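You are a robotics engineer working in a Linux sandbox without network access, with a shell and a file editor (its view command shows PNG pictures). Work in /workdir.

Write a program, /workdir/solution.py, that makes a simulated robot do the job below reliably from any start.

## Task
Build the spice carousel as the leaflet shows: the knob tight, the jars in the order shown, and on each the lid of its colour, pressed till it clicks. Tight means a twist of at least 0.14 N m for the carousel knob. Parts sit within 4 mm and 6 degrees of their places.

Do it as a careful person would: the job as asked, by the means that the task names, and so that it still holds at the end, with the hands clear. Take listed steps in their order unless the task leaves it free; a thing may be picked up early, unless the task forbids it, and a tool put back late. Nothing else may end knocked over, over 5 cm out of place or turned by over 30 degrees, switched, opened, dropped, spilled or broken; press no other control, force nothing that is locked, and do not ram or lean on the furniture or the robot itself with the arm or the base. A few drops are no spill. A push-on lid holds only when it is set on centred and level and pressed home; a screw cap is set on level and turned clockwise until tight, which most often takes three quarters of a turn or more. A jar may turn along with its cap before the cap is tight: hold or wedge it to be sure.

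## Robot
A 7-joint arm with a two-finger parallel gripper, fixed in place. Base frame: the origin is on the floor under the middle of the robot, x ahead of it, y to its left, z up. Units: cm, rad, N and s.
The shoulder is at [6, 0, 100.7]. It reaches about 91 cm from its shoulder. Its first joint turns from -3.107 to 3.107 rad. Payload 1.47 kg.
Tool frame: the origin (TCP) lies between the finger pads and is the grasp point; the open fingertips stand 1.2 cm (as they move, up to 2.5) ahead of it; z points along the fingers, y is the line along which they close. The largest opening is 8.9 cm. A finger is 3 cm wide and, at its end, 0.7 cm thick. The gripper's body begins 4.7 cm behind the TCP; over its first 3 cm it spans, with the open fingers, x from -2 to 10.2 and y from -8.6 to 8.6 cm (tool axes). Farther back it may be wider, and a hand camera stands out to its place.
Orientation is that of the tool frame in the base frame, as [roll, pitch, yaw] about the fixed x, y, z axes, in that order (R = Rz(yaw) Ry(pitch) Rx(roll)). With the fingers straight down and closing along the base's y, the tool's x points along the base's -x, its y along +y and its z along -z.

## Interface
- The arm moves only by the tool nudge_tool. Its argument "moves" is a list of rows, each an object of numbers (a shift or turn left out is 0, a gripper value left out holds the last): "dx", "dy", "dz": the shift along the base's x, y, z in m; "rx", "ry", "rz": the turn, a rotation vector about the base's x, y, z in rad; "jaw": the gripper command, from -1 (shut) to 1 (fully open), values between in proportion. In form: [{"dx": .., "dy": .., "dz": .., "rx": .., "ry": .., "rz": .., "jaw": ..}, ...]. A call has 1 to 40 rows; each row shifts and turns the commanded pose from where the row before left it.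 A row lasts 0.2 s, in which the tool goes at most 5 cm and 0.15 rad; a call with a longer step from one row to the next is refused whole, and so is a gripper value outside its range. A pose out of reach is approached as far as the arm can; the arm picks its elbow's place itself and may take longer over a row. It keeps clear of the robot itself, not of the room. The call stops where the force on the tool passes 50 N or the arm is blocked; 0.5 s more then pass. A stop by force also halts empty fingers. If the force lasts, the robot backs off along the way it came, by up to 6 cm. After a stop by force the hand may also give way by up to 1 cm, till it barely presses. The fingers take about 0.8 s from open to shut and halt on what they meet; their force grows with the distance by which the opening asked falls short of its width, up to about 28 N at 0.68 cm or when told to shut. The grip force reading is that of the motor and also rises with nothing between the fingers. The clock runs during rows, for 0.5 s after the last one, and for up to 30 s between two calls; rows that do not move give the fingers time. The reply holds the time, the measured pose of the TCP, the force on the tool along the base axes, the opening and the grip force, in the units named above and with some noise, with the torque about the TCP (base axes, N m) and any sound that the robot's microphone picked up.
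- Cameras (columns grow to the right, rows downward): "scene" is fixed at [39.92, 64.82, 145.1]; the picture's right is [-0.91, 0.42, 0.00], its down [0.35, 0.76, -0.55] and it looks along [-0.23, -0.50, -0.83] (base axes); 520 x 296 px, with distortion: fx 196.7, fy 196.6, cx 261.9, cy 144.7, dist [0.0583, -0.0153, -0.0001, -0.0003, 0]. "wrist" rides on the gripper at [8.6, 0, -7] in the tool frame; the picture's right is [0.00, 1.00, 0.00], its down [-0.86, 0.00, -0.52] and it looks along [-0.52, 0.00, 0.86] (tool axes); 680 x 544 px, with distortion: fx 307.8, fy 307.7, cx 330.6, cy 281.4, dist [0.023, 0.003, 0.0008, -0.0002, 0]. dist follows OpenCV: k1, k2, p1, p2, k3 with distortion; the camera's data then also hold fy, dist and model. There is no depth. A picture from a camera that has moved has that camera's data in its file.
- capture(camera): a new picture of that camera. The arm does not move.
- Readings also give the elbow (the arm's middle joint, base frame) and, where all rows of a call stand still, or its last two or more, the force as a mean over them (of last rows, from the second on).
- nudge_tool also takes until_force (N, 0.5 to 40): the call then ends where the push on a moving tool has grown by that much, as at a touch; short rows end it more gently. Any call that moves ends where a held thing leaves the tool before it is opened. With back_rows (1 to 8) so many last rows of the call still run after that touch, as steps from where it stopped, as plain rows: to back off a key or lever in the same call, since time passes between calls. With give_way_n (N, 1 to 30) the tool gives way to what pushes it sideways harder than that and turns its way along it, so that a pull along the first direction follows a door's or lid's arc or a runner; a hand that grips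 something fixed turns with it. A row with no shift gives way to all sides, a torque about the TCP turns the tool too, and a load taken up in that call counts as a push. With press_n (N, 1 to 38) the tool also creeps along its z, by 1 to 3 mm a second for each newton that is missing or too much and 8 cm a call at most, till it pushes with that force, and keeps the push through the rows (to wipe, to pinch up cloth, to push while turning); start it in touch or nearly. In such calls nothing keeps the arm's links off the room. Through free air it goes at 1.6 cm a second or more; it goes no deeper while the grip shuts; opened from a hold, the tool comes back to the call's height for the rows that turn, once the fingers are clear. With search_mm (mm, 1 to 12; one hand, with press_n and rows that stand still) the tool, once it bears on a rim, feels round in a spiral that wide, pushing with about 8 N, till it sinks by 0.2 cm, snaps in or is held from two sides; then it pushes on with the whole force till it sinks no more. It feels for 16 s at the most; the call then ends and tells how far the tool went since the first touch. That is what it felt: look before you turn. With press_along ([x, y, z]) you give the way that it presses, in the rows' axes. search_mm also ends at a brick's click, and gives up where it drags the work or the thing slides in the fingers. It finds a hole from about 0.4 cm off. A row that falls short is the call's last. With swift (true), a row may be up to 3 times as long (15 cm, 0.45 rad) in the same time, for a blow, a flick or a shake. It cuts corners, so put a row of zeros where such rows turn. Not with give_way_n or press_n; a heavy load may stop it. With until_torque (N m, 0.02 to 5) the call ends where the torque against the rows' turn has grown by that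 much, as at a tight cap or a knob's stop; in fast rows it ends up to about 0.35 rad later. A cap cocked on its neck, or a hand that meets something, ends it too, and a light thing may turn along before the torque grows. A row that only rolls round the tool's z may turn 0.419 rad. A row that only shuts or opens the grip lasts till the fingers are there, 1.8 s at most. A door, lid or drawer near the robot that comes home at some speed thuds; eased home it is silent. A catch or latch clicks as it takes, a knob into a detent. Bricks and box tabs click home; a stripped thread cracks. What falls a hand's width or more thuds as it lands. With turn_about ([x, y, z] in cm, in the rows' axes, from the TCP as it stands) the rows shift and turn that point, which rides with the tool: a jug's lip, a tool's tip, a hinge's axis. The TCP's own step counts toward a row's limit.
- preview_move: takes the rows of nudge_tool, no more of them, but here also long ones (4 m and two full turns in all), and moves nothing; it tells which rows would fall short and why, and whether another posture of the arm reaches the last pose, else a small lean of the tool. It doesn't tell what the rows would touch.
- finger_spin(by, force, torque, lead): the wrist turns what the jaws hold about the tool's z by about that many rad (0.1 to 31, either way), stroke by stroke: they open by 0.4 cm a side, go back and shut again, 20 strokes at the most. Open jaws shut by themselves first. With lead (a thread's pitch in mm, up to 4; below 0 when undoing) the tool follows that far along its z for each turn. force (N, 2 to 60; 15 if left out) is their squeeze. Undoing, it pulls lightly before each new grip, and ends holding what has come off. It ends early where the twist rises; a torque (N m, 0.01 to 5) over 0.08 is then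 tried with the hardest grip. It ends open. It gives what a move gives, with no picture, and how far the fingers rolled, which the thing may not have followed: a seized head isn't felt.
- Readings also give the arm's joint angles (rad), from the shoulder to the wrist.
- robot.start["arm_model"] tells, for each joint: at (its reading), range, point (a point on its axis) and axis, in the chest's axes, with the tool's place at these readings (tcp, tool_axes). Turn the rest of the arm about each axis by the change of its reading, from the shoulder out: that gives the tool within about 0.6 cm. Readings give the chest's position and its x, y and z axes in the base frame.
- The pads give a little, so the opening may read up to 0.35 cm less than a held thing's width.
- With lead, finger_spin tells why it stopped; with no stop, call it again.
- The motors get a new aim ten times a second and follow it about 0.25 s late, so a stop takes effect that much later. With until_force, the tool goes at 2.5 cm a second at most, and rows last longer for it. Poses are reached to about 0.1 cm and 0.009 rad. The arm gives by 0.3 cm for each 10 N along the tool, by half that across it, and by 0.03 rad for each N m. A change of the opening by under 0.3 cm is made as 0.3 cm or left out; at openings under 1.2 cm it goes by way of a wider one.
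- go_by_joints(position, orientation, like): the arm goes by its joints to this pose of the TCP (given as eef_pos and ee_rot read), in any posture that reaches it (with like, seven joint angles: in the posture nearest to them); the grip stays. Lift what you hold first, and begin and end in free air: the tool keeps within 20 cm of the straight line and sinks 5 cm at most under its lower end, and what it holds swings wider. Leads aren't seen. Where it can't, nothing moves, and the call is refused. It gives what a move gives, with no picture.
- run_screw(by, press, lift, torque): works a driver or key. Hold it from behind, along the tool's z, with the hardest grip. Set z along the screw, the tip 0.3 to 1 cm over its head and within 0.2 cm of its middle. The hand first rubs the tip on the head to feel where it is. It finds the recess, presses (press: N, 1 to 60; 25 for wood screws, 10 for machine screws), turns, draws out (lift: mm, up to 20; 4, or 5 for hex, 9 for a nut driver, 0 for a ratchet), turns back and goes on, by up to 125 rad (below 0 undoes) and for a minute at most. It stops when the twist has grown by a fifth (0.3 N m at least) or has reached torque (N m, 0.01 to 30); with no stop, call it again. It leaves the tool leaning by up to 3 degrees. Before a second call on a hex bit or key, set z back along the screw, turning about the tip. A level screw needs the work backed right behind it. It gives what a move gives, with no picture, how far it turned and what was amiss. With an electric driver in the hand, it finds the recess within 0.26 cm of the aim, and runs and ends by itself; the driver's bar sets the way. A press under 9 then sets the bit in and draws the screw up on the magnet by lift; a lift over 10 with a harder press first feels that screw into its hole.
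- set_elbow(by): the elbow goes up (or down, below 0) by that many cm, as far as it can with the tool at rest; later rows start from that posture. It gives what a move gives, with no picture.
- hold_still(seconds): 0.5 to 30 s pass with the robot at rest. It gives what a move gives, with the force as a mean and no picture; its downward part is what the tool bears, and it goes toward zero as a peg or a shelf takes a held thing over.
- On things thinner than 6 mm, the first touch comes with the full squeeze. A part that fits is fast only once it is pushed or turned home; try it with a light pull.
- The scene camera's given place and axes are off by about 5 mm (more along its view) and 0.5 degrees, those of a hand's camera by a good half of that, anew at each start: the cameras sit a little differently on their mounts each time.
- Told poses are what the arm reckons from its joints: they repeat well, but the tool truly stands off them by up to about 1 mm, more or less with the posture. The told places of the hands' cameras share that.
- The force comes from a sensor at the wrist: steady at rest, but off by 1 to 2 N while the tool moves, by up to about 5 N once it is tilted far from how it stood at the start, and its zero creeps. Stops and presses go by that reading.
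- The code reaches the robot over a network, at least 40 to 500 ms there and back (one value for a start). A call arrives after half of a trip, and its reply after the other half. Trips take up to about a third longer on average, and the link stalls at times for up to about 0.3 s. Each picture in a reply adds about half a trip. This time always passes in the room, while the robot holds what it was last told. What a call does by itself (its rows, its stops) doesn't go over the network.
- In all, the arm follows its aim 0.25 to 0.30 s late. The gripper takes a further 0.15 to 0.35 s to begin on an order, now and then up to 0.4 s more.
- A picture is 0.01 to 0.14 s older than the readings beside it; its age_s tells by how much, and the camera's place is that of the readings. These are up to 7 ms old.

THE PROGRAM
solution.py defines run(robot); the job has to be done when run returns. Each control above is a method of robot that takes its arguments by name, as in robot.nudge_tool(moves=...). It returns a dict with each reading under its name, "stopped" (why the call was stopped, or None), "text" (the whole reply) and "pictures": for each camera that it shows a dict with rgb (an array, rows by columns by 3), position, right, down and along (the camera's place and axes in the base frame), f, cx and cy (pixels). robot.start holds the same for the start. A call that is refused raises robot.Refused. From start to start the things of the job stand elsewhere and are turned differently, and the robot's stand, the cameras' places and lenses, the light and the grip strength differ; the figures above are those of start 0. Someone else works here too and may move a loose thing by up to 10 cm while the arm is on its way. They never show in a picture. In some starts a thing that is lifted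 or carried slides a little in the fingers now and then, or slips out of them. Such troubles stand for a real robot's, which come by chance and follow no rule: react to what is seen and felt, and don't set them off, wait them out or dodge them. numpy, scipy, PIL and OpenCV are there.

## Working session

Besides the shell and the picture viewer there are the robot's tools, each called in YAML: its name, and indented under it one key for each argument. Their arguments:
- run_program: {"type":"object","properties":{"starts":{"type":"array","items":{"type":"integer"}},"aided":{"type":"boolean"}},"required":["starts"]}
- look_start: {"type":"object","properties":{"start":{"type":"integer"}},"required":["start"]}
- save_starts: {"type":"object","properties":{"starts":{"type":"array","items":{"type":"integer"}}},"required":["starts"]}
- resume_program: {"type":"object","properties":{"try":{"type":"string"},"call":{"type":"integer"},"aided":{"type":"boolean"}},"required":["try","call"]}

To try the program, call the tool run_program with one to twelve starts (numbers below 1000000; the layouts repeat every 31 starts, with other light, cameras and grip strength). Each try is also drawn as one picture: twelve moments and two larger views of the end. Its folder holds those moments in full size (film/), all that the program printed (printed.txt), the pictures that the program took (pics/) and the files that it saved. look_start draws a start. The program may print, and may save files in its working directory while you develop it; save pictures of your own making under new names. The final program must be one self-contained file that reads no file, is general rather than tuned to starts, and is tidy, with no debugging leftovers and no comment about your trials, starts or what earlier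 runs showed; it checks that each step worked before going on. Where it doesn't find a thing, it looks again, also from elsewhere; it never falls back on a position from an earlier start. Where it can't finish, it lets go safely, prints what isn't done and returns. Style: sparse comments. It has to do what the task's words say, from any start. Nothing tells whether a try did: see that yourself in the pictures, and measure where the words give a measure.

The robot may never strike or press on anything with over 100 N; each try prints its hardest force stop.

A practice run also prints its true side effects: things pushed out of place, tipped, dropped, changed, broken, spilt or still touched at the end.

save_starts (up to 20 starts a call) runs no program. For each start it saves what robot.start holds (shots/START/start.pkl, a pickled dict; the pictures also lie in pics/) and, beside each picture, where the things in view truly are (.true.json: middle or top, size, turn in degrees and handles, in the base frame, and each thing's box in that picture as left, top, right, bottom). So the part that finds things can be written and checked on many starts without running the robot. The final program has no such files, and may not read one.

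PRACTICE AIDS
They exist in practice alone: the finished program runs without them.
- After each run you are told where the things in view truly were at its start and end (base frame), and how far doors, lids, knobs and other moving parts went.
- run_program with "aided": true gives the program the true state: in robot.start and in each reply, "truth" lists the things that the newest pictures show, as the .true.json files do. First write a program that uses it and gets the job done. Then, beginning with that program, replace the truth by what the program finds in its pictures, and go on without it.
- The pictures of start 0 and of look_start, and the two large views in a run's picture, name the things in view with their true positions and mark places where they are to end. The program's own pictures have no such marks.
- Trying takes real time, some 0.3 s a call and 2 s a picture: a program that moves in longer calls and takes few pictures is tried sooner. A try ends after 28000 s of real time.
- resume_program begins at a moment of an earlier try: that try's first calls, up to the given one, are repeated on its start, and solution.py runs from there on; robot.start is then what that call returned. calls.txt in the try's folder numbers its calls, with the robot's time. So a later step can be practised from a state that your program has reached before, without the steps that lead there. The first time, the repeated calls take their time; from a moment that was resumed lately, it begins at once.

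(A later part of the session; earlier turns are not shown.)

run_program:
  starts: [1,3,8,20,15,10]

```text
start 1: the simulator could not run this start; take another

start 3: the program ran to its end; ended at 737 s after 255 calls; force stops 0; side effects: none; picture: runs/016_start3/film.png
truly, at the start (base frame, cm): carousel base middle [51.4, 12.0, 81.3], turned -9.0 degrees; bamboo turntable middle [61.8, 40.9, 76.0], turned 170.0 degrees; bamboo jar ring middle [61.8, -10.0, 75.5], turned -90.0 degrees; steel sleeve middle [68.7, 9.4, 76.3], turned -164.0 degrees; red spice jar middle [45.3, 26.6, 77.5], turned 127.0 degrees; yellow spice jar middle [37.8, 26.6, 77.5], turned -76.0 degrees; green spice jar middle [36.6, 44.3, 77.5], turned 20.0 degrees; orange spice jar middle [56.9, 26.2, 77.5], turned -167.0 degrees; blue spice jar middle [38.1, 35.3, 77.5], turned 136.0 degrees; black spice jar middle [66.2, 22.7, 77.5], turned 19.0 degrees; carousel knob middle [39.7, -1.4, 75.6], turned 57.0 degrees; red jar lid middle [48.3, -2.3, 74.8], turned -78.0 degrees; yellow jar lid middle [40.1, -11.5, 74.8], turned 108.0 degrees; green jar lid middle [33.1, 0.9, 74.8], turned 8.0 degrees; orange jar lid middle [47.9, -11.9, 74.8], turned -46.0 degrees; blue jar lid middle [39.7, -20.4, 74.8], turned -85.0 degrees
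truly, at the end (base frame, cm): bamboo turntable middle [51.3, 12.0, 77.8], turned 171.0 degrees; bamboo jar ring middle [51.5, 12.0, 81.3], turned -76.0 degrees; steel sleeve middle [51.4, 12.0, 85.1], turned -166.0 degrees; red spice jar middle [49.9, 17.6, 80.1], turned 130.0 degrees; yellow spice jar middle [45.8, 13.6, 80.1], turned -75.0 degrees; green spice jar middle [47.3, 7.7, 80.1], turned -11.0 degrees; orange spice jar middle [53.0, 6.3, 80.1], turned -167.0 degrees; blue spice jar middle [57.1, 10.5, 80.1], turned 104.0 degrees; black spice jar middle [55.6, 16.2, 80.1], turned 17.0 degrees; carousel knob middle [51.4, 12.0, 89.1], turned 63.0 degrees; red jar lid middle [49.9, 17.6, 83.3], turned 91.0 degrees; yellow jar lid middle [45.8, 13.6, 83.3], turned 109.0 degrees; green jar lid middle [47.3, 7.7, 83.3], turned 7.0 degrees; orange jar lid middle [53.0, 6.3, 83.3], turned -99.0 degrees; blue jar lid middle [57.1, 10.5, 83.3], turned 169.0 degrees; black jar lid middle [55.6, 16.2, 83.3], turned 73.0 degrees
done; 16; real; 401; cpu; 47

start 8: the program ran to its end; ended at 698 s after 266 calls; force stops 0; side effects: none; picture: runs/016_start8/film.png
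truly, at the start (base frame, cm): carousel base middle [40.1, 63.3, 81.3], turned -19.0 degrees; bamboo turntable middle [24.1, 78.4, 76.0], turned -55.0 degrees; bamboo jar ring middle [56.4, 44.9, 75.5], turned 17.0 degrees; steel sleeve middle [37.4, 40.0, 76.3], turned 78.0 degrees; red spice jar middle [4.9, 61.8, 77.5], turned 24.0 degrees; yellow spice jar middle [16.0, 51.0, 77.5], turned 82.0 degrees; green spice jar middle [-0.5, 67.3, 77.5], turned -27.0 degrees; orange spice jar middle [15.8, 62.2, 77.5], turned -110.0 degrees; blue spice jar middle [8.0, 53.6, 77.5], turned -132.0 degrees; black spice jar middle [10.0, 70.2, 77.5], turned 106.0 degrees; carousel knob middle [31.4, 43.0, 75.6], turned 128.0 degrees; red jar lid middle [22.6, 57.2, 74.8], turned -34.0 degrees; yellow jar lid middle [48.6, 30.3, 74.8], turned -45.0 degrees; green jar lid middle [34.9, 33.1, 74.8], turned -5.0 degrees; orange jar lid middle [24.0, 48.4, 74.8], turned 47.0 degrees; blue jar lid middle [42.3, 26.0, 74.8], turned 177.0 degrees
truly, at the end (base frame, cm): bamboo turntable middle [39.5, 59.7, 77.8], turned -47.0 degrees; bamboo jar ring middle [39.5, 59.8, 81.3], turned 36.0 degrees; steel sleeve middle [39.5, 59.8, 85.1], turned 81.0 degrees; red spice jar middle [34.8, 56.4, 80.1], turned 25.0 degrees; yellow spice jar middle [40.1, 54.0, 80.1], turned 83.0 degrees; green spice jar middle [44.8, 57.5, 80.1], turned -26.0 degrees; orange spice jar middle [44.2, 63.4, 80.1], turned -109.0 degrees; blue spice jar middle [38.9, 65.6, 80.1], turned -132.0 degrees; black spice jar middle [34.1, 62.1, 80.1], turned 48.0 degrees; carousel knob middle [39.4, 59.8, 89.1], turned 135.0 degrees; red jar lid middle [34.8, 56.4, 83.3], turned -26.0 degrees; yellow jar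 lid middle [40.1, 54.0, 83.3], turned 20.0 degrees; green jar lid middle [44.8, 57.5, 83.3], turned 25.0 degrees; orange jar lid middle [44.2, 63.4, 83.3], turned 5.0 degrees; blue jar lid middle [38.9, 65.6, 83.3], turned 177.0 degrees; black jar lid middle [34.1, 62.1, 83.3], turned 21.0 degrees
done; 16; real; 414; cpu; 44

start 20: the program ran to its end; ended at 673 s after 241 calls; force stops 0; side effects: none; picture: runs/016_start20/film.png
truly, at the start (base frame, cm): carousel base middle [75.9, 6.2, 81.3], turned 170.0 degrees; bamboo turntable middle [73.0, 27.7, 76.0], turned -98.0 degrees; bamboo jar ring middle [76.5, -13.8, 75.5], turned -83.0 degrees; steel sleeve middle [57.7, -5.7, 76.3], turned -40.0 degrees; red spice jar middle [49.9, 20.7, 77.5], turned -152.0 degrees; yellow spice jar middle [47.9, 13.5, 77.5], turned 20.0 degrees; green spice jar middle [43.1, 35.6, 77.5], turned 82.0 degrees; orange spice jar middle [58.0, 19.3, 77.5], turned -156.0 degrees; blue spice jar middle [57.9, 31.2, 77.5], turned -100.0 degrees; black spice jar middle [50.2, 36.4, 77.5], turned 164.0 degrees; carousel knob middle [55.2, 9.7, 75.6], turned 3.0 degrees; red jar lid middle [51.6, -8.2, 74.8], turned -69.0 degrees; yellow jar lid middle [77.6, -29.8, 74.8], turned -119.0 degrees; green jar lid middle [63.4, 5.3, 74.8], turned -81.0 degrees; orange jar lid middle [53.3, 0.3, 74.8], turned 0.0 degrees; blue jar lid middle [57.7, -16.5, 74.8], turned 148.0 degrees
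truly, at the end (base frame, cm): bamboo turntable middle [74.1, 6.6, 77.8], turned -98.0 degrees; bamboo jar ring middle [74.1, 6.7, 81.3], turned -82.0 degrees; steel sleeve middle [74.0, 6.7, 85.1], turned -30.0 degrees; red spice jar middle [68.7, 9.0, 80.1], turned -152.0 degrees; yellow spice jar middle [41.8, 17.5, 76.1], turned 55.0 degrees; green spice jar middle [74.9, 0.9, 80.1], turned 119.0 degrees; orange spice jar middle [79.6, 4.4, 80.1], turned -156.0 degrees; blue spice jar middle [78.7, 10.2, 80.1], turned -103.0 degrees; black spice jar middle [73.3, 12.5, 80.1], turned -76.0 degrees; carousel knob middle [74.0, 6.7, 89.1], turned 8.0 degrees; red jar lid middle [51.6, -8.2, 74.8], turned -69.0 degrees; yellow jar lid middle [77.6, -29.8, 74.8], turned -119.0 degrees; green jar lid middle [63.4, -24.7, 74.8], turned -51.0 degrees; orange jar lid middle [53.3, 0.3, 74.8], turned 0.0 degrees; blue jar lid middle [57.7, -16.5, 74.8], turned 148.0 degrees; black jar lid middle [50.2, -22.2, 74.8], turned -29.0 degrees
Not done: the yellow jar was not found
done; 9; real; 403; cpu; 65; 175 TROUBLE yellow jar the arm was stopped on its way: stopped in row 6: the held thing left the tool; the commanded pose is now the measured one; 191 TROUBLE yellow jar the yellow jar was not found; 207 TROUBLE yellow jar the yellow jar was not found; 224 TROUBLE yellow jar the yellow jar was not found; 240 TROUBLE yellow jar the yellow jar was not found

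start 15: the program ran to its end; ended at 681 s after 271 calls; force stops 0; side effects: none; picture: runs/016_start15/film.png
truly, at the start (base frame, cm): carousel base middle [41.2, 54.2, 81.3], turned -49.0 degrees; bamboo turntable middle [27.6, 75.5, 76.0], turned -27.0 degrees; bamboo jar ring middle [60.9, 44.4, 75.5], turned 61.0 degrees; steel sleeve middle [46.5, 32.8, 76.3], turned -124.0 degrees; red spice jar middle [14.2, 63.8, 77.5], turned -108.0 degrees; yellow spice jar middle [10.8, 55.6, 77.5], turned -4.0 degrees; green spice jar middle [1.8, 61.3, 77.5], turned 149.0 degrees; orange spice jar middle [46.9, 68.4, 77.5], turned 76.0 degrees; blue spice jar middle [23.3, 55.3, 77.5], turned 66.0 degrees; black spice jar middle [9.9, 69.9, 77.5], turned 55.0 degrees; carousel knob middle [52.3, 61.2, 75.6], turned -24.0 degrees; red jar lid middle [27.6, 45.1, 74.8], turned 78.0 degrees; yellow jar lid middle [40.6, 26.1, 74.8], turned 121.0 degrees; green jar lid middle [35.7, 39.6, 74.8], turned 31.0 degrees; orange jar lid middle [18.2, 50.1, 74.8], turned -110.0 degrees; blue jar lid middle [47.9, 20.5, 74.8], turned 26.0 degrees
truly, at the end (base frame, cm): bamboo turntable middle [41.2, 54.3, 77.8], turned -27.0 degrees; bamboo jar ring middle [41.2, 54.3, 81.3], turned 83.0 degrees; steel sleeve middle [41.2, 54.2, 85.1], turned -114.0 degrees; red spice jar middle [41.9, 60.2, 80.1], turned -107.0 degrees; yellow spice jar middle [36.5, 57.8, 80.1], turned -5.0 degrees; green spice jar middle [35.9, 52.0, 80.1], turned -22.0 degrees; orange spice jar middle [40.6, 48.4, 80.1], turned 75.0 degrees; blue spice jar middle [46.1, 50.9, 80.1], turned 66.0 degrees; black spice jar middle [46.6, 56.8, 80.1], turned 64.0 degrees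; carousel knob middle [41.2, 54.2, 89.1], turned 20.0 degrees; red jar lid middle [41.9, 60.2, 83.3], turned 72.0 degrees; yellow jar lid middle [36.5, 57.8, 83.3], turned 135.0 degrees; green jar lid middle [35.9, 52.0, 83.3], turned 9.0 degrees; orange jar lid middle [40.6, 48.4, 83.3], turned -109.0 degrees; blue jar lid middle [46.1, 50.9, 83.3], turned -139.0 degrees; black jar lid middle [46.6, 56.8, 83.3], turned -16.0 degrees
done; 16; real; 414; cpu; 45

start 10: the program ran to its end; ended at 416 s after 133 calls; force stops 0; side effects: none; picture: runs/016_start10/film.png
truly, at the start (base frame, cm): carousel base middle [62.5, 4.8, 81.3], turned -87.0 degrees; bamboo turntable middle [68.3, 26.0, 76.0], turned -16.0 degrees; bamboo jar ring middle [67.6, -20.9, 75.5], turned 0.0 degrees; steel sleeve middle [38.9, -3.7, 76.3], turned 108.0 degrees; red spice jar middle [48.7, 22.8, 77.5], turned -93.0 degrees; yellow spice jar middle [46.8, 5.0, 77.5], turned 177.0 degrees; green spice jar middle [40.5, 35.6, 77.5], turned -126.0 degrees; orange spice jar middle [48.9, 12.7, 77.5], turned -135.0 degrees; blue spice jar middle [40.0, 22.3, 77.5], turned -84.0 degrees; black spice jar middle [48.1, 32.4, 77.5], turned 130.0 degrees; carousel knob middle [50.4, -10.3, 75.6], turned -81.0 degrees; red jar lid middle [44.3, -26.1, 74.8], turned 87.0 degrees; yellow jar lid middle [54.1, -29.3, 74.8], turned 109.0 degrees; green jar lid middle [77.5, 1.8, 74.8], turned -8.0 degrees; orange jar lid middle [39.1, 7.2, 74.8], turned -136.0 degrees; blue jar lid middle [37.5, -26.2, 74.8], turned 98.0 degrees
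truly, at the end (base frame, cm): bamboo turntable middle [62.6, 4.8, 77.8], turned -40.0 degrees; bamboo jar ring middle [62.5, 4.8, 81.3], turned 33.0 degrees; steel sleeve middle [62.5, 4.8, 85.1], turned 112.0 degrees; red spice jar middle [48.7, 22.8, 77.5], turned -93.0 degrees; yellow spice jar middle [46.8, 5.0, 77.5], turned 177.0 degrees; green spice jar middle [40.5, 35.6, 77.5], turned -126.0 degrees; orange spice jar middle [48.9, 12.7, 77.5], turned -135.0 degrees; blue spice jar middle [40.0, 22.3, 77.5], turned -84.0 degrees; black spice jar middle [48.1, 32.4, 77.5], turned 130.0 degrees; carousel knob middle [62.5, 4.8, 89.1], turned -77.0 degrees; red jar lid middle [44.3, -26.1, 74.8], turned 87.0 degrees; yellow jar lid middle [54.1, -29.3, 74.8], turned 109.0 degrees; green jar lid middle [77.5, 1.8, 74.8], turned -8.0 degrees; orange jar lid middle [39.1, 7.2, 74.8], turned -136.0 degrees; blue jar lid middle [37.5, -26.2, 74.8], turned 98.0 degrees; black jar lid middle [40.4, -14.8, 74.8], turned -118.0 degrees
Not done: the arm does not reach its goal
done; 4; real; 239; cpu; 44; 15 TROUBLE turntable the turntable is not where it was; 49 TROUBLE ring the arm was stopped on its way: stopped in row 5: the held thing left the tool; the commanded pose is now the measured one; 111 TROUBLE black jar the arm does not reach its goal; 117 TROUBLE black jar the arm does not reach its goal; 122 TROUBLE black jar the arm does not reach its goal; 127 TROUBLE black jar the arm does not reach its goal; 132 TROUBLE black jar the arm does not reach its goal
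```

```bash
cd /workdir; grep -E '^(16[89]|17[0-6]) ' runs/016_start20/log.txt | cut -c1-200; echo; grep -E '^(1[1-5]|4[3-9]|50|10[4-9]|11[0-4]) ' runs/016_start10/log.txt | cut -c1-200; grep -h 'stock' runs/016_start10/log.txt | cut -c1-90
```

```text
168   . 526.60 [47.4  13.46 95.27] e [-0.14  0.03 -0.11] F [-0.5 -0.3  0.8] w 4.97 q [ 0.16  0.14  2.39 -0.14] 
169 confirm yellow jar [ 0.04 -0.06] 0.51 131 colour 0.30
170   . 531.50 [47.47 13.4  85.57] e [-0.11  0.02 -0.12] F [-0.6 -0.1  1. ] w 4.97 q [ 0.16  0.15  2.52 -0.14] 
171 confirm yellow jar [0.04 0.03] 0.41 125 colour 0.01
172   . 533.70 [47.53 13.36 82.56] e [-0.09 -0.04  0.02] F [-0.8  0.1  0.5] w 4.97 q [ 0.16  0.15  2.53 -0.11] 
173   . 535.20 [47.53 13.36 82.57] e [-0.09 -0.04  0.03] F [-0.9 -0.1  0.8] w 3.40 q [ 0.16  0.15  2.53 -0.11] 
173 grip yellow jar 3.40 [-0.09 -0.04  0.03]
174   . 536.10 [47.65 13.39 84.11] e [ 0.03 -0.01  0.07] F [-0.9 -0.1 -0.3] w 3.40 q [ 0.16  0.15  2.52 -0.12] 
175   . 538.00 [ 49.67  12.38 101.22] e [-19.52   9.34   0.14] F [-0.4 -0.2  0.8] w 0.00 q [ 0.14  0.11  2.2  -0.17] {'stopped': 'stopped in row 6: the held thing left the tool; the commanded pose is 
175 TROUBLE yellow jar the arm was stopped on its way: stopped in row 6: the held thing left the tool; the commanded pose is now the measured one
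176   . 542.80 [ 52.26   7.57 119.  ] e [0.05 0.   0.  ] F [-0.7 -0.1  0.6] w 8.88 q [ 0.19 -0.03  1.32 -2.59] 

11 stock 16 of 16 ring[ 67.4 -21. ] turntable[68.2 25.9] red jar[48.5 22.8] orange jar[48.8 12.7] green jar[40.3 35.7] blue jar[39.8 22.2] yellow jar[46.7  5. ] black jar[47.9 32.4] orange lid[39.   7
11 mount [ 0.31 -0.02  0.4   0.    0.   -0.  ] ['black', 'blue', 'orange', 'green', 'yellow', 'red'] 75.20 47.80
11 plan turntable 0.51 tilt -0.65 3.01 -2.96 0.00 0.50
12   . 39.00 [67.39 25.69 92.21] e [ 0.04 -0.01  0.  ] F [ 0.4 -0.5  0. ] w 4.45 q [0.25 0.13 1.93 0.62] 
13 confirm turntable [-0.01  0.04] 0.77 174 colour 0.01
14   . 43.50 [67.4  25.76 82.9 ] e [0.06 0.01 0.02] F [-0.1 -0.1  0.1] w 4.45 q [ 0.45 -0.13  1.93  0.82] 
15 confirm turntable [0.69 0.12] 0.03 164 colour 0.04
15 TROUBLE turntable the turntable is not where it was
43 confirm ring [-0.1   0.13] 0.81 354 colour 0.01
44   . 111.50 [ 66.57 -20.41  81.9 ] e [0.11 0.05 0.04] F [ 0.1  0.  -0.4] w 4.24 q [-0.19 -0.13  2.12  0.09] 
45 confirm ring [-0.   -0.01] 0.79 346 colour 0.02
46   . 114.10 [ 66.38 -20.51  77.74] e [-0.08 -0.05 -0.02] F [ 0.1 -0.2 -0.6] w 4.24 q [-0.19 -0.13  2.1   0.1 ] 
47   . 115.50 [ 66.38 -20.46  77.74] e [-0.08  0.   -0.02] F [-0.1 -0.3  0.4] w 2.39 q [-0.2  -0.12  2.1   0.1 ] 
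47 grip ring 2.39 [-0.08  0.   -0.02]
48   . 116.50 [ 66.33 -20.45  79.17] e [-0.13  0.01 -0.09] F [ 0.2  0.1 -1.1] w 2.39 q [-0.19 -0.13  2.11  0.1 ] 
49   . 117.90 [ 66.31 -20.5   91.63] e [  4.9  -25.02  -2.76] F [0.2 0.  0.2] w 0.00 q [-0.11 -0.22  2.13  0.08] {'stopped': 'stopped in row 5: the held thing left the tool; the commanded pose is ', '
49 TROUBLE ring the arm was stopped on its way: stopped in row 5: the held thing left the tool; the commanded pose is now the measured one
50   . 118.90 [ 66.29 -20.47  93.37] e [-0.02  0.03 -0.05] F [-0.1  0.  -0.7] w 0.00 q [-0.09 -0.24  2.12  0.09] 
104   . 365.80 [62.5   4.81 91.68] e [ 0.13  0.02 -0.14] F [-0.1 -0.1 -0.1] w 5.21 q [ 0.23 -0.17  1.71  1.47] {'fingers rolled': '12.008', 'strokes': '5'}
104 spin 12.01 None [0.13 0.02 4.18]
105   . 366.60 [62.33  4.74 91.56] e [-0.04 -0.05  0.04] F [ 0.2 -0.4 -0.1] w 5.21 q [ 0.23 -0.17  1.72  1.48] 
106   . 382.70 [62.5   4.79 91.6 ] e [0.13 0.   0.08] F [ 0.1 -0.2  0.2] w 5.21 q [ 0.61 -0.63  1.7   2.98] {'stopped': 'the twist at the wrist rose to the torque asked for', 'fingers rolled': '1.082'
106 spin 1.08 the twist at the wrist rose to the torque asked for [0.13 0.   4.1 ]
107   . 383.80 [62.5   4.77 95.14] e [ 0.   -0.02 -0.08] F [ 0.2 -0.4 -0.2] w 5.21 q [ 0.61 -0.64  1.64  3.  ] 
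108 carousel [62.37  4.76] moved [-0.   -0.02] -0.00 score 0.60 414
108 built knob 0.32 62 colour 0.03
108 holes [1.07 1.1  1.09 1.09 1.04 1.02]
108 plan black jar 0.08 tilt 0.10 1.44 2.58 0.04 0.02
109   . 394.20 [60.45  7.41 95.16] e [ 12.51 -24.91  -0.06] F [ 0.4 -0.2 -0.1] w 4.92 q [ 1.05 -2.05  1.64  3.06] {'out of reach, approached as fa': 'row 6 (row 6: joint 7 at its end (1 is at the shou
110   . 395.90 [60.47  7.5  95.16] e [ 12.53 -24.82  -0.06] F [ 0.3 -0.2  0.3] w 4.92 q [ 1.05 -2.05  1.64  3.06] {'out of reach, approached as fa': 'row 1 (row 1: joint 7 at its end (1 is at the shou
111   . 396.70 [60.48  7.5  95.16] e [ 12.54 -24.82  -0.06] F [ 0.2 -0.5 -0.1] w 4.92 q [ 1.05 -2.05  1.64  3.06] {'out of reach, approached as fa': 'row 1 (row 1: joint 7 at its end (1 is at the shou
111 TROUBLE black jar the arm does not reach its goal
112   . 397.50 [60.47  7.47 95.29] e [-0.01 -0.03  0.02] F [ 0.  -0.3  0.3] w 4.92 q [ 1.05 -2.05  1.64  3.06] 
113   . 399.80 [ 48.54   4.91 119.02] e [-0.03  0.04  0.02] F [-0.4 -0.3 -0.2] w 8.87 q [ 1.01 -2.37  1.36  2.86] 
11 stock 16 of 16 ring[ 67.4 -21. ] turntable[68.2 25.9] red jar[48.5 22.8] orange jar[48.
25 stock 16 of 16 ring[ 67.5 -21. ] turntable[63.3 29.9] red jar[48.5 22.8] orange jar[48.
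58 stock 15 of 15 ring[ 67.  -20.7] red jar[48.5 22.8] orange jar[48.8 12.7] green jar[40.
```

View /workdir/runs/016_start10/film.png

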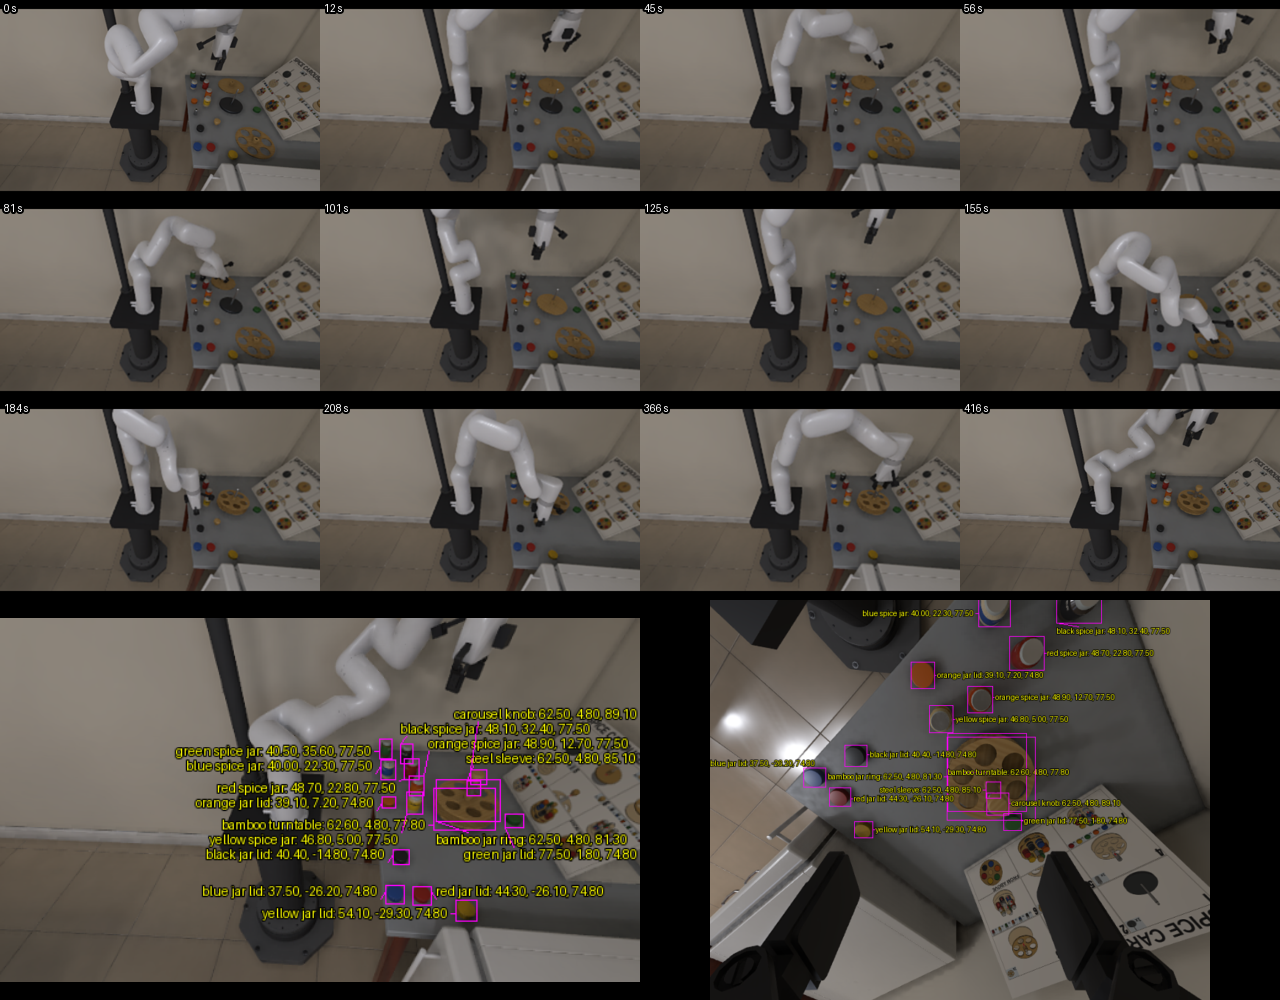

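```bash
cd /workdir; ls; cat mk.sh; wc -l src/*; cat src/a_model.py src/b_see.py
```

```text
__pycache__
mk.sh
pics
runs
shots
solution.py
src
start0
tmp
#!/bin/bash
cd /workdir
if [ "$1" = final ]; then cat src/[a-e]_*.py | grep -v '#DEV' > solution.py; else cat src/[a-e]_*.py src/z_dev.py > solution.py; fi
python -m py_compile solution.py && wc -l solution.py
  201 src/a_model.py
  194 src/b_see.py
  224 src/c_find.py
  188 src/d_arm.py
  534 src/e_job.py
   31 src/z_dev.py
 1372 total
"""Builds the spice carousel that the leaflet shows. Lengths are in cm, angles in rad."""
import cv2
import numpy as np
from scipy.optimize import linear_sum_assignment
from scipy.spatial.transform import Rotation

TABLE = 74.0
UP = np.array([0.0, 0.0, 1.0])
SHOULDER = np.array([6.0, 0.0, 100.7])
OPEN = 8.89
MAX_STRETCH, MAX_ROLL, MAX_BASE_DISTANCE = 64.3, 2.7, 68.6
HEADINGS = np.arange(48) * np.pi / 24
TILTS = np.arange(-14, 11) * 0.05
# Views of the table: the camera's heading from straight outward, the hand's tilt and its height.
SURVEYS = (
    ((-0.5, 0.0, 45), (-1.57, -0.15, 38), (np.pi, -0.25, 42), (1.57, -0.15, 38)),
    ((0.6, 0.0, 40), (2.4, -0.1, 32), (-2.4, -0.1, 32), (-0.9, 0.05, 34)),
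)

# Every part is a body of revolution: (radius, height) corners from its foot up.
PROFILES = {
    'base': [(6.9, 0), (7.0, 0.2), (7.0, 1.5), (6.75, 1.8), (0.5, 1.8), (0.5, 13.5), (0.38, 13.5), (0.38, 14.7)],
    'turntable': [(9.1, 0), (9.1, 0.8), (1.4, 0.8), (1.4, 4.0)],
    'ring': [(9.1, 0), (9.1, 0.6), (1.3, 0.6), (1.3, 3.0)],
    'sleeve': [(1.2, 0), (1.2, 4.6)],
    'knob': [(1.05, 0), (1.05, 1.1), (1.8, 1.7), (1.8, 2.85), (1.55, 3.2)],
    'jar': [(1.95, 0), (2.1, 0.2), (2.1, 5.3), (1.7, 5.8), (1.66, 7.0)],
    'lid': [(2.1, 0), (2.1, 1.55), (2.0, 1.7)],
}
# Circles that show even where they are no part of the outline.
CREASES = {
    'turntable': [(0.57, 4.0), (1.4, 4.0)],
    'ring': [(0.57, 3.0), (1.3, 3.0)],
    'sleeve': [(0.57, 4.6), (1.2, 4.6)],
    'jar': [(1.66, 7.0), (1.7, 5.8)],
}
# The circles by which a part is first picked out from above.
TOPS = {
    'base': [(6.92, 1.6)],
    'turntable': [(9.1, 0.6)],
    'ring': [(9.1, 0.5)],
    'sleeve': [(0.57, 4.6), (1.2, 4.6)],
    'knob': [(1.8, 2.3)],
    'jar': [(1.66, 7.0)],
    'lid': [(2.08, 1.5)],
}
HOLE_RADIUS, HOLE_CIRCLE = 2.25, 5.9
# Height of each part's foot in the finished carousel.
SEATS = {'base': 0.0, 'turntable': 1.8, 'ring': 5.8, 'sleeve': 8.8, 'knob': 13.5, 'jar': 2.6, 'lid': 8.4}
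POST_TOP = 14.7
# Height of the foot at which a part first meets its seat's rim, and at which it rests before being fastened.
ENTRIES = {'turntable': 14.7, 'ring': 14.7, 'sleeve': 14.7, 'knob': 14.7, 'jar': 6.4, 'lid': 9.6}
RESTS = {'knob': 14.6, 'lid': 8.5}
# Radius at the grip, least height of the fingertips over the foot, and handiest tilt.
GRIPS = {
    'turntable': (1.4, 1.15, -0.55), 'ring': (1.3, 0.9, -0.45), 'sleeve': (1.2, 2.0, 0.0),
    'knob': (1.8, 1.4, 0.0), 'jar': (1.7, 5.85, 0.0), 'lid': (2.1, 0.3, 0.0),
}
RELEASE = 0.7
KNOB_TORQUE = 0.2
COLOURS = ('red', 'orange', 'yellow', 'green', 'blue', 'black')
SHADES = {
    'red': (1.3, 0.45, 0.43), 'orange': (1.7, 0.85, 0.4), 'yellow': (1.5, 1.17, 0.33), 'green': (0.5, 0.9, 0.5),
    'blue': (0.5, 0.72, 1.3), 'black': (0.4, 0.4, 0.4), 'bamboo': (1.5, 1.15, 0.72),
}
# Where a part's colour is read: radii and heights.
SWATCHES = {
    'base': ([3, 5], [1.8]), 'turntable': ([5.9], [0.8]), 'ring': ([2.8, 8.6], [0.6]), 'sleeve': ([0.2], [4.6]),
    'knob': ([0.5, 1.1], [3.2]), 'jar': ([2.1], [1.9, 2.4, 4.1, 4.6]), 'lid': ([0.6, 1.3], [1.7]),
}
SHEET_WIDTH, SHEET_HEIGHT, SHEET_LEAN = 42.0, 29.7, 0.455


class Trouble(Exception):
    """A step went wrong in a way that a fresh look and another attempt may mend."""


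def turn(axis, angle):
    return Rotation.from_rotvec(np.multiply.outer(angle, np.asarray(axis, float))).as_matrix()


def flat(angle):
    return np.stack([np.cos(angle), np.sin(angle), np.zeros_like(angle)], -1)


def wrap(angle):
    return (angle + np.pi) % (2 * np.pi) - np.pi


def norm(v):
    return np.linalg.norm(v, axis=-1)


def apart(a, b):
    return norm((a - b)[..., :2])


def azimuth(p):
    return np.arctan2(p[..., 1] - SHOULDER[1], p[..., 0] - SHOULDER[0])


def steps(half, step):
    count = int(round(half / step))
    return np.arange(-count, count + 1) * step


def grid(*axes):
    return np.stack(np.meshgrid(*axes, indexing='ij'), -1).reshape(-1, len(axes))


class Part:
    def __init__(self, kind, foot, axes=None, colour=None):
        self.kind, self.colour = kind, colour
        self.foot = np.array(foot, float)
        self.axes = np.eye(3) if axes is None else axes
        self.profile = np.array(PROFILES[kind], float)
        self.radius, self.height = self.profile.max(0)

    @property
    def name(self):
        return f'{self.colour} {self.kind}' if self.colour else self.kind

    def at(self, foot, axes=None):
        return Part(self.kind, foot, self.axes if axes is None else axes, self.colour)

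    def local(self, points):
        return (points - self.foot) @ self.axes

    def holes(self):
        return self.foot + HOLE_CIRCLE * flat(np.arange(6) * np.pi / 3) @ self.axes.T

    def drums(self):
        """The part as a stack of cylinders (radius, bottom, top)."""
        return [(min(a[0], b[0]), a[1], b[1]) for a, b in zip(self.profile, self.profile[1:]) if b[1] > a[1]]

    def hides(self, points, eye):
        start = self.local(points)
        ray = self.local(eye) - start
        rise = np.where(np.abs(ray[:, 2]) < 1e-6, 1e-6, ray[:, 2])
        nearest = -(start[:, :2] * ray[:, :2]).sum(1) / np.maximum((ray[:, :2] ** 2).sum(1), 1e-9)
        hidden = np.zeros(len(points), bool)
        for radius, bottom, top in self.drums():
            ends = np.sort([(bottom + 0.03 - start[:, 2]) / rise, (top - 0.03 - start[:, 2]) / rise], 0).clip(0, 1)
            closest = start + ray * nearest.clip(*ends)[:, None]
            hidden |= (ends[1] > ends[0]) & (norm(closest[:, :2]) < radius - 0.04)
        return hidden

    def outline(self, eye):
        """Points and directions, in the part's own frame, of the edges that face the eye."""
        eye = self.local(eye)
        chain = np.vstack([[0, 0], self.profile, [0, self.height]])
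        runs = np.diff(chain, axis=0)
        normals = np.c_[runs[:, 1], -runs[:, 0]]
        points, directions = [], []

        def circle(radius, height, centre=0, between=None):
            angles = np.linspace(0, 2 * np.pi, int(24 + 12 * radius), endpoint=False)
            if between is not None:
                sight = np.c_[flat(angles) @ eye - radius, np.full(len(angles), eye[2] - height)]
                angles = angles[(sight @ between[0] > 0) != (sight @ between[1] > 0)]
            points.append(centre + radius * flat(angles) + height * UP)
            directions.append(flat(angles + np.pi / 2))

        creases = CREASES.get(self.kind, [])
        for radius, height in creases:
            circle(radius, height)
        if self.kind == 'ring':
            for angle in np.arange(6) * np.pi / 3:
                circle(HOLE_RADIUS, self.profile[1, 1], HOLE_CIRCLE * flat(angle))
        for i, (radius, height) in enumerate(self.profile):
            if (radius, height) not in creases and runs[i + 1] @ normals[i] < 0:
                circle(radius, height, between=normals[i:i + 2])
            run, normal = runs[i + 1], normals[i + 1]
            if run[1] < 0.3:
                continue
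            cosine = (radius - normal[1] / normal[0] * (eye[2] - height)) / max(norm(eye[:2]), 1e-6)
            if abs(cosine) < 0.9:
                for side in (-1, 1):
                    outward = flat(np.arctan2(eye[1], eye[0]) + side * np.arccos(cosine))
                    line = run[0] * outward + run[1] * UP
                    shares = np.linspace(0.15, 0.85, min(int(1 + 2 * norm(line)), 10))
                    points.append(radius * outward + height * UP + shares[:, None] * line)
                    directions.append(np.tile(line / norm(line), (len(shares), 1)))
        return np.vstack(points), np.vstack(directions)


def fingertip(width):
    """How far the fingertips stand ahead of the TCP at this opening."""
    return np.sqrt(5.5 ** 2 - (3.547 - (OPEN - width) / 2) ** 2) - 3.004


def hand_boxes(width):
    """Fingers and gripper body as (x, y, z) ranges in the tool frame."""
    tip, half = fingertip(width), width / 2
    finger = [((half, half + 0.8), (tip - 1.7, tip)),
              ((half, half + 1.35), (tip - 4.4, tip - 1.7)),
              ((0.6 * half, half + 2.5), (tip - 5.4, tip - 4.4)),
              ((0.4 * half, half + 3.5), (tip - 6.1, tip - 5.4)),
              ((0, min(half + 4.6, 8.6)), (-8.0, tip - 6.1))]
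    boxes = [((-1.5, 1.5), (side * y[0], side * y[1]), z) for side in (-1, 1) for y, z in finger]
    return boxes + [((-2.1, 2.1), (-5.2, 5.2), (-8.3, -4.7))]


def edge_field(image, softness):
    """Per pixel, the doubled direction of its edge as a vector, of length near 1 on the crest of a sharp edge."""
    sharp = cv2.GaussianBlur(image, (0, 0), 0.8) - 0.7 * cv2.GaussianBlur(image, (0, 0), 4)
    gx, gy = (cv2.Sobel(sharp, cv2.CV_32F, *order, scale=0.125) for order in ((1, 0), (0, 1)))
    power = (gx * gx + gy * gy).sum(2)
    scale = 0.5 * power + 0.5 * cv2.dilate(power, np.ones((5, 5))) + softness ** 2
    return np.dstack([(gx * gx - gy * gy).sum(2) / scale, 2 * (gx * gy).sum(2) / scale])


def sample(image, pixels):
    spots = pixels.astype(np.float32).reshape(-1, 2)
    padded = np.vstack([spots, np.zeros((-len(spots) % 1024, 2), np.float32)]).reshape(-1, 1024, 2)
    if not len(padded):
        return np.zeros(pixels.shape[:-1] + image.shape[2:], np.float32)
    values = cv2.remap(image, padded, None, cv2.INTER_LINEAR)
    return values.reshape(-1, *image.shape[2:])[:len(spots)].reshape(pixels.shape[:-1] + image.shape[2:])


class View:
    """One picture, with the means to compare parts against it."""

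    def __init__(self, picture, mount=np.zeros(6), hand=None):
        rgb = picture['rgb'].astype(np.float32)
        self.image = rgb / np.median(rgb)
        self.smooth = cv2.GaussianBlur(self.image, (0, 0), 0.7)
        grain = np.median(norm(np.diff(self.smooth, axis=0)))
        self.softness = max(0.012, 1.5 * grain)
        self.field = edge_field(self.image, self.softness)
        self.focal = np.array([picture['f'], picture.get('fy', picture['f'])])
        self.centre = np.array([picture['cx'], picture['cy']])
        self.distortion = picture.get('dist', np.zeros(5))
        left, _, right = np.linalg.svd([picture['right'], picture['down'], picture['along']])
        self.told = np.array(picture['position'], float), left @ right
        self.remount(mount)
        self.grey = None
        self.clear = np.zeros(rgb.shape[:2], np.float32)
        self.clear[4:-4, 4:-4] = 1
        if hand is not None:
            position, axes, width = hand
            for box in hand_boxes(width):
                corners = self.project(position + grid(*box) @ axes.T).clip(-3000, 3000)
                hull = cv2.convexHull(corners.astype(np.int32))
                cv2.fillConvexPoly(self.clear, hull, 0)
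                cv2.polylines(self.clear, [hull], True, 0, 8)

    def remount(self, mount):
        """Applies a correction of the camera's seat: a shift and a turn in its own axes."""
        position, axes = self.told
        self.eye = position + mount[:3] @ axes
        self.axes = Rotation.from_rotvec(mount[3:]).as_matrix() @ axes

    def project(self, points):
        seen = (points - self.eye) @ self.axes.T
        depth = np.maximum(seen[..., 2], 0.3)
        x, y = seen[..., 0] / depth, seen[..., 1] / depth
        k1, k2, p1, p2, k3 = self.distortion
        r = np.minimum(x * x + y * y, 3)
        gain = 1 + r * (k1 + r * (k2 + r * k3))
        bent = [x * gain + 2 * p1 * x * y + p2 * (r + 2 * x * x), y * gain + p1 * (r + 2 * y * y) + 2 * p2 * x * y]
        return np.stack(bent, -1) * self.focal + self.centre

    def shows(self, points, others=()):
        shown = (sample(self.clear, self.project(points)) > 0.9) & ((points - self.eye) @ self.axes[2] > 1)
        for other in others:
            shown &= ~other.hides(points, self.eye)
        return shown

    def across(self, points, directions):
        """Pixels of edge points, and the unit normals of the edge there."""
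        pixels = self.project(points)
        along = self.project(points + 0.05 * directions) - pixels
        return pixels, along[..., ::-1] * [1, -1] / np.maximum(norm(along), 1e-9)[..., None]

    def agreement(self, points, directions):
        pixels, normal = self.across(points, directions)
        field = sample(self.field, pixels)
        nx, ny = normal[..., 0], normal[..., 1]
        return field[..., 0] * (nx * nx - ny * ny) + field[..., 1] * 2 * nx * ny

    def edges(self, part, others=()):
        """The visible share of the part's outline, in the part's frame."""
        points, directions = part.outline(self.eye)
        others = [part] + [other for other in others if other.name != part.name]
        shown = self.shows(part.foot + points @ part.axes.T, others)
        return points[shown], directions[shown]

    def nearest_edges(self, points, directions, reach):
        pixels, normal = self.across(points, directions)
        offsets = steps(reach + 1.5, 0.5)
        line = pixels[:, None] + offsets[:, None] * normal[:, None]
        aside = (normal[:, ::-1] * [1, -1])[:, None]
        values = sum(sample(self.smooth, line + shift * aside) for shift in (-1.2, 0, 1.2)) / 3
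        slope, offsets = norm(values[:, 4:] - values[:, :-4]) / 2, offsets[2:-2]
        inner = slope[:, 1:-1]
        peaks = (inner >= slope[:, :-2]) & (inner > slope[:, 2:]) & (inner > self.softness)
        merit = peaks * np.sqrt(inner) * np.exp(-0.5 * (offsets[1:-1] / reach) ** 2)
        rows, best = np.arange(len(slope)), merit.argmax(1) + 1
        low, mid, high = (slope[rows, best + k] for k in (-1, 0, 1))
        offset = offsets[best] + 0.25 * (high - low) / np.maximum(2 * mid - low - high, 1e-6)
        return peaks.any(1), pixels + offset[:, None] * normal, normal

    def on_plane(self, points):
        """The picture laid on a grid of points: colours, edge field and where it is valid."""
        pixels = self.project(points)
        image = sample(self.image, pixels)
        valid = cv2.erode(sample(self.clear, pixels) * ((points - self.eye) @ self.axes[2] > 1), np.ones((5, 5)))
        valid = valid.astype(np.float32)
        return image, edge_field(image, self.softness) * valid[..., None], valid


def match(views, part, others=()):
    """How well the part's outline lies on edges (1 at best), and how many of its points are in view."""
    scores = []
    for view in views:
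        points, directions = view.edges(part, others)
        scores.append(view.agreement(part.foot + points @ part.axes.T, directions @ part.axes.T))
    scores = np.concatenate(scores)
    return scores.sum() / max(len(scores), 1), len(scores)


def best_pose(views, part, feet, axes, others=()):
    """Of many poses near the part's own, the index of the one whose outline fits best."""
    total = np.zeros(len(feet))
    for view in views:
        points, directions = view.edges(part, others)
        points, directions = (rows[::1 + len(rows) // 150] @ np.swapaxes(axes, -1, -2) for rows in (points, directions))
        total += view.agreement(feet[:, None] + points, directions).sum(-1)
    return total.argmax()


def fit(views, build, spread, others=(), reaches=(4, 2.5, 1.5), start=None):
    """Finds the numbers x, of about the given spread, at which the outlines of the parts build(x) lie on edges."""
    spread = np.asarray(spread, float)
    x = np.zeros(len(spread)) if start is None else np.array(start, float)
    for reach in reaches:
        parts, found = build(x), []
        for view in views:
            outlines = [view.edges(part, list(others) + parts) for part in parts]
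            owner = np.repeat(np.arange(len(parts)), [len(points) for points, _ in outlines])
            points = np.vstack([points for points, _ in outlines])
            placed = np.vstack([part.foot + p @ part.axes.T for part, (p, _) in zip(parts, outlines)])
            directions = np.vstack([d @ part.axes.T for part, (_, d) in zip(parts, outlines)])
            good, pixels, normals = view.nearest_edges(placed, directions, reach)
            found.append((view, owner[good], points[good], pixels[good], normals[good]))

        def misses(y):
            posed = build(y)
            feet, axes = np.array([p.foot for p in posed]), np.array([p.axes for p in posed])
            return np.concatenate([
                ((view.project(feet[own] + np.einsum('nij,nj->ni', axes[own], points)) - pixels) * normals).sum(1)
                for view, own, points, pixels, normals in found])

        miss = misses(x)
        slopes = np.stack([(misses(x + 0.01 * nudge) - miss) / 0.01 for nudge in np.diag(spread)], 1)
        step = np.zeros(len(x))
        for _ in range(8):
            weighted = slopes.T / (1 + ((miss + slopes @ step) / (0.3 * reach)) ** 2)
            step = -np.linalg.solve(weighted @ slopes + np.eye(len(x)), weighted @ miss + x / spread)
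        x = x + step * spread
    build(x)
    return x


def plane_grid(middle, half, step, first=(1, 0, 0), second=(0, 1, 0)):
    along = steps(half, step)
    return middle + along[None, :, None] * np.array(first) + along[:, None, None] * np.array(second)


def circle_map(views, plane, circles):
    """For each point of the grid, how clearly the views show these circles (radius, height) about it."""
    step = norm(plane[0, 1] - plane[0, 0])
    total = weight = 0
    for height in {height for _, height in circles}:
        laid = [view.on_plane(plane + height * UP) for view in views]
        field, valid = sum(layer[1] for layer in laid), sum(layer[2] for layer in laid)
        for radius in [radius for radius, level in circles if level == height]:
            x, y = np.meshgrid(*[steps(radius + 3 * step, step)] * 2)
            band = np.exp(-0.5 * ((np.hypot(x, y) - radius) / (0.7 * step)) ** 2)
            band, angle = band / band.sum(), 2 * np.arctan2(y, x)
            for channel, wave in enumerate((np.cos(angle), np.sin(angle))):
                total = total + cv2.filter2D(field[..., channel], -1, band * wave, borderType=cv2.BORDER_CONSTANT)
            weight = weight + cv2.filter2D(valid, -1, band, borderType=cv2.BORDER_CONSTANT)
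    return total / (weight + 0.4 * len(circles))


def peaks(scores, plane, count, spacing):
    scores, found = scores.copy(), []
    for _ in range(count):
        index = np.unravel_index(scores.argmax(), scores.shape)
        found.append(plane[index])
        scores[norm(plane - plane[index]) < spacing] = -1
    return found
```

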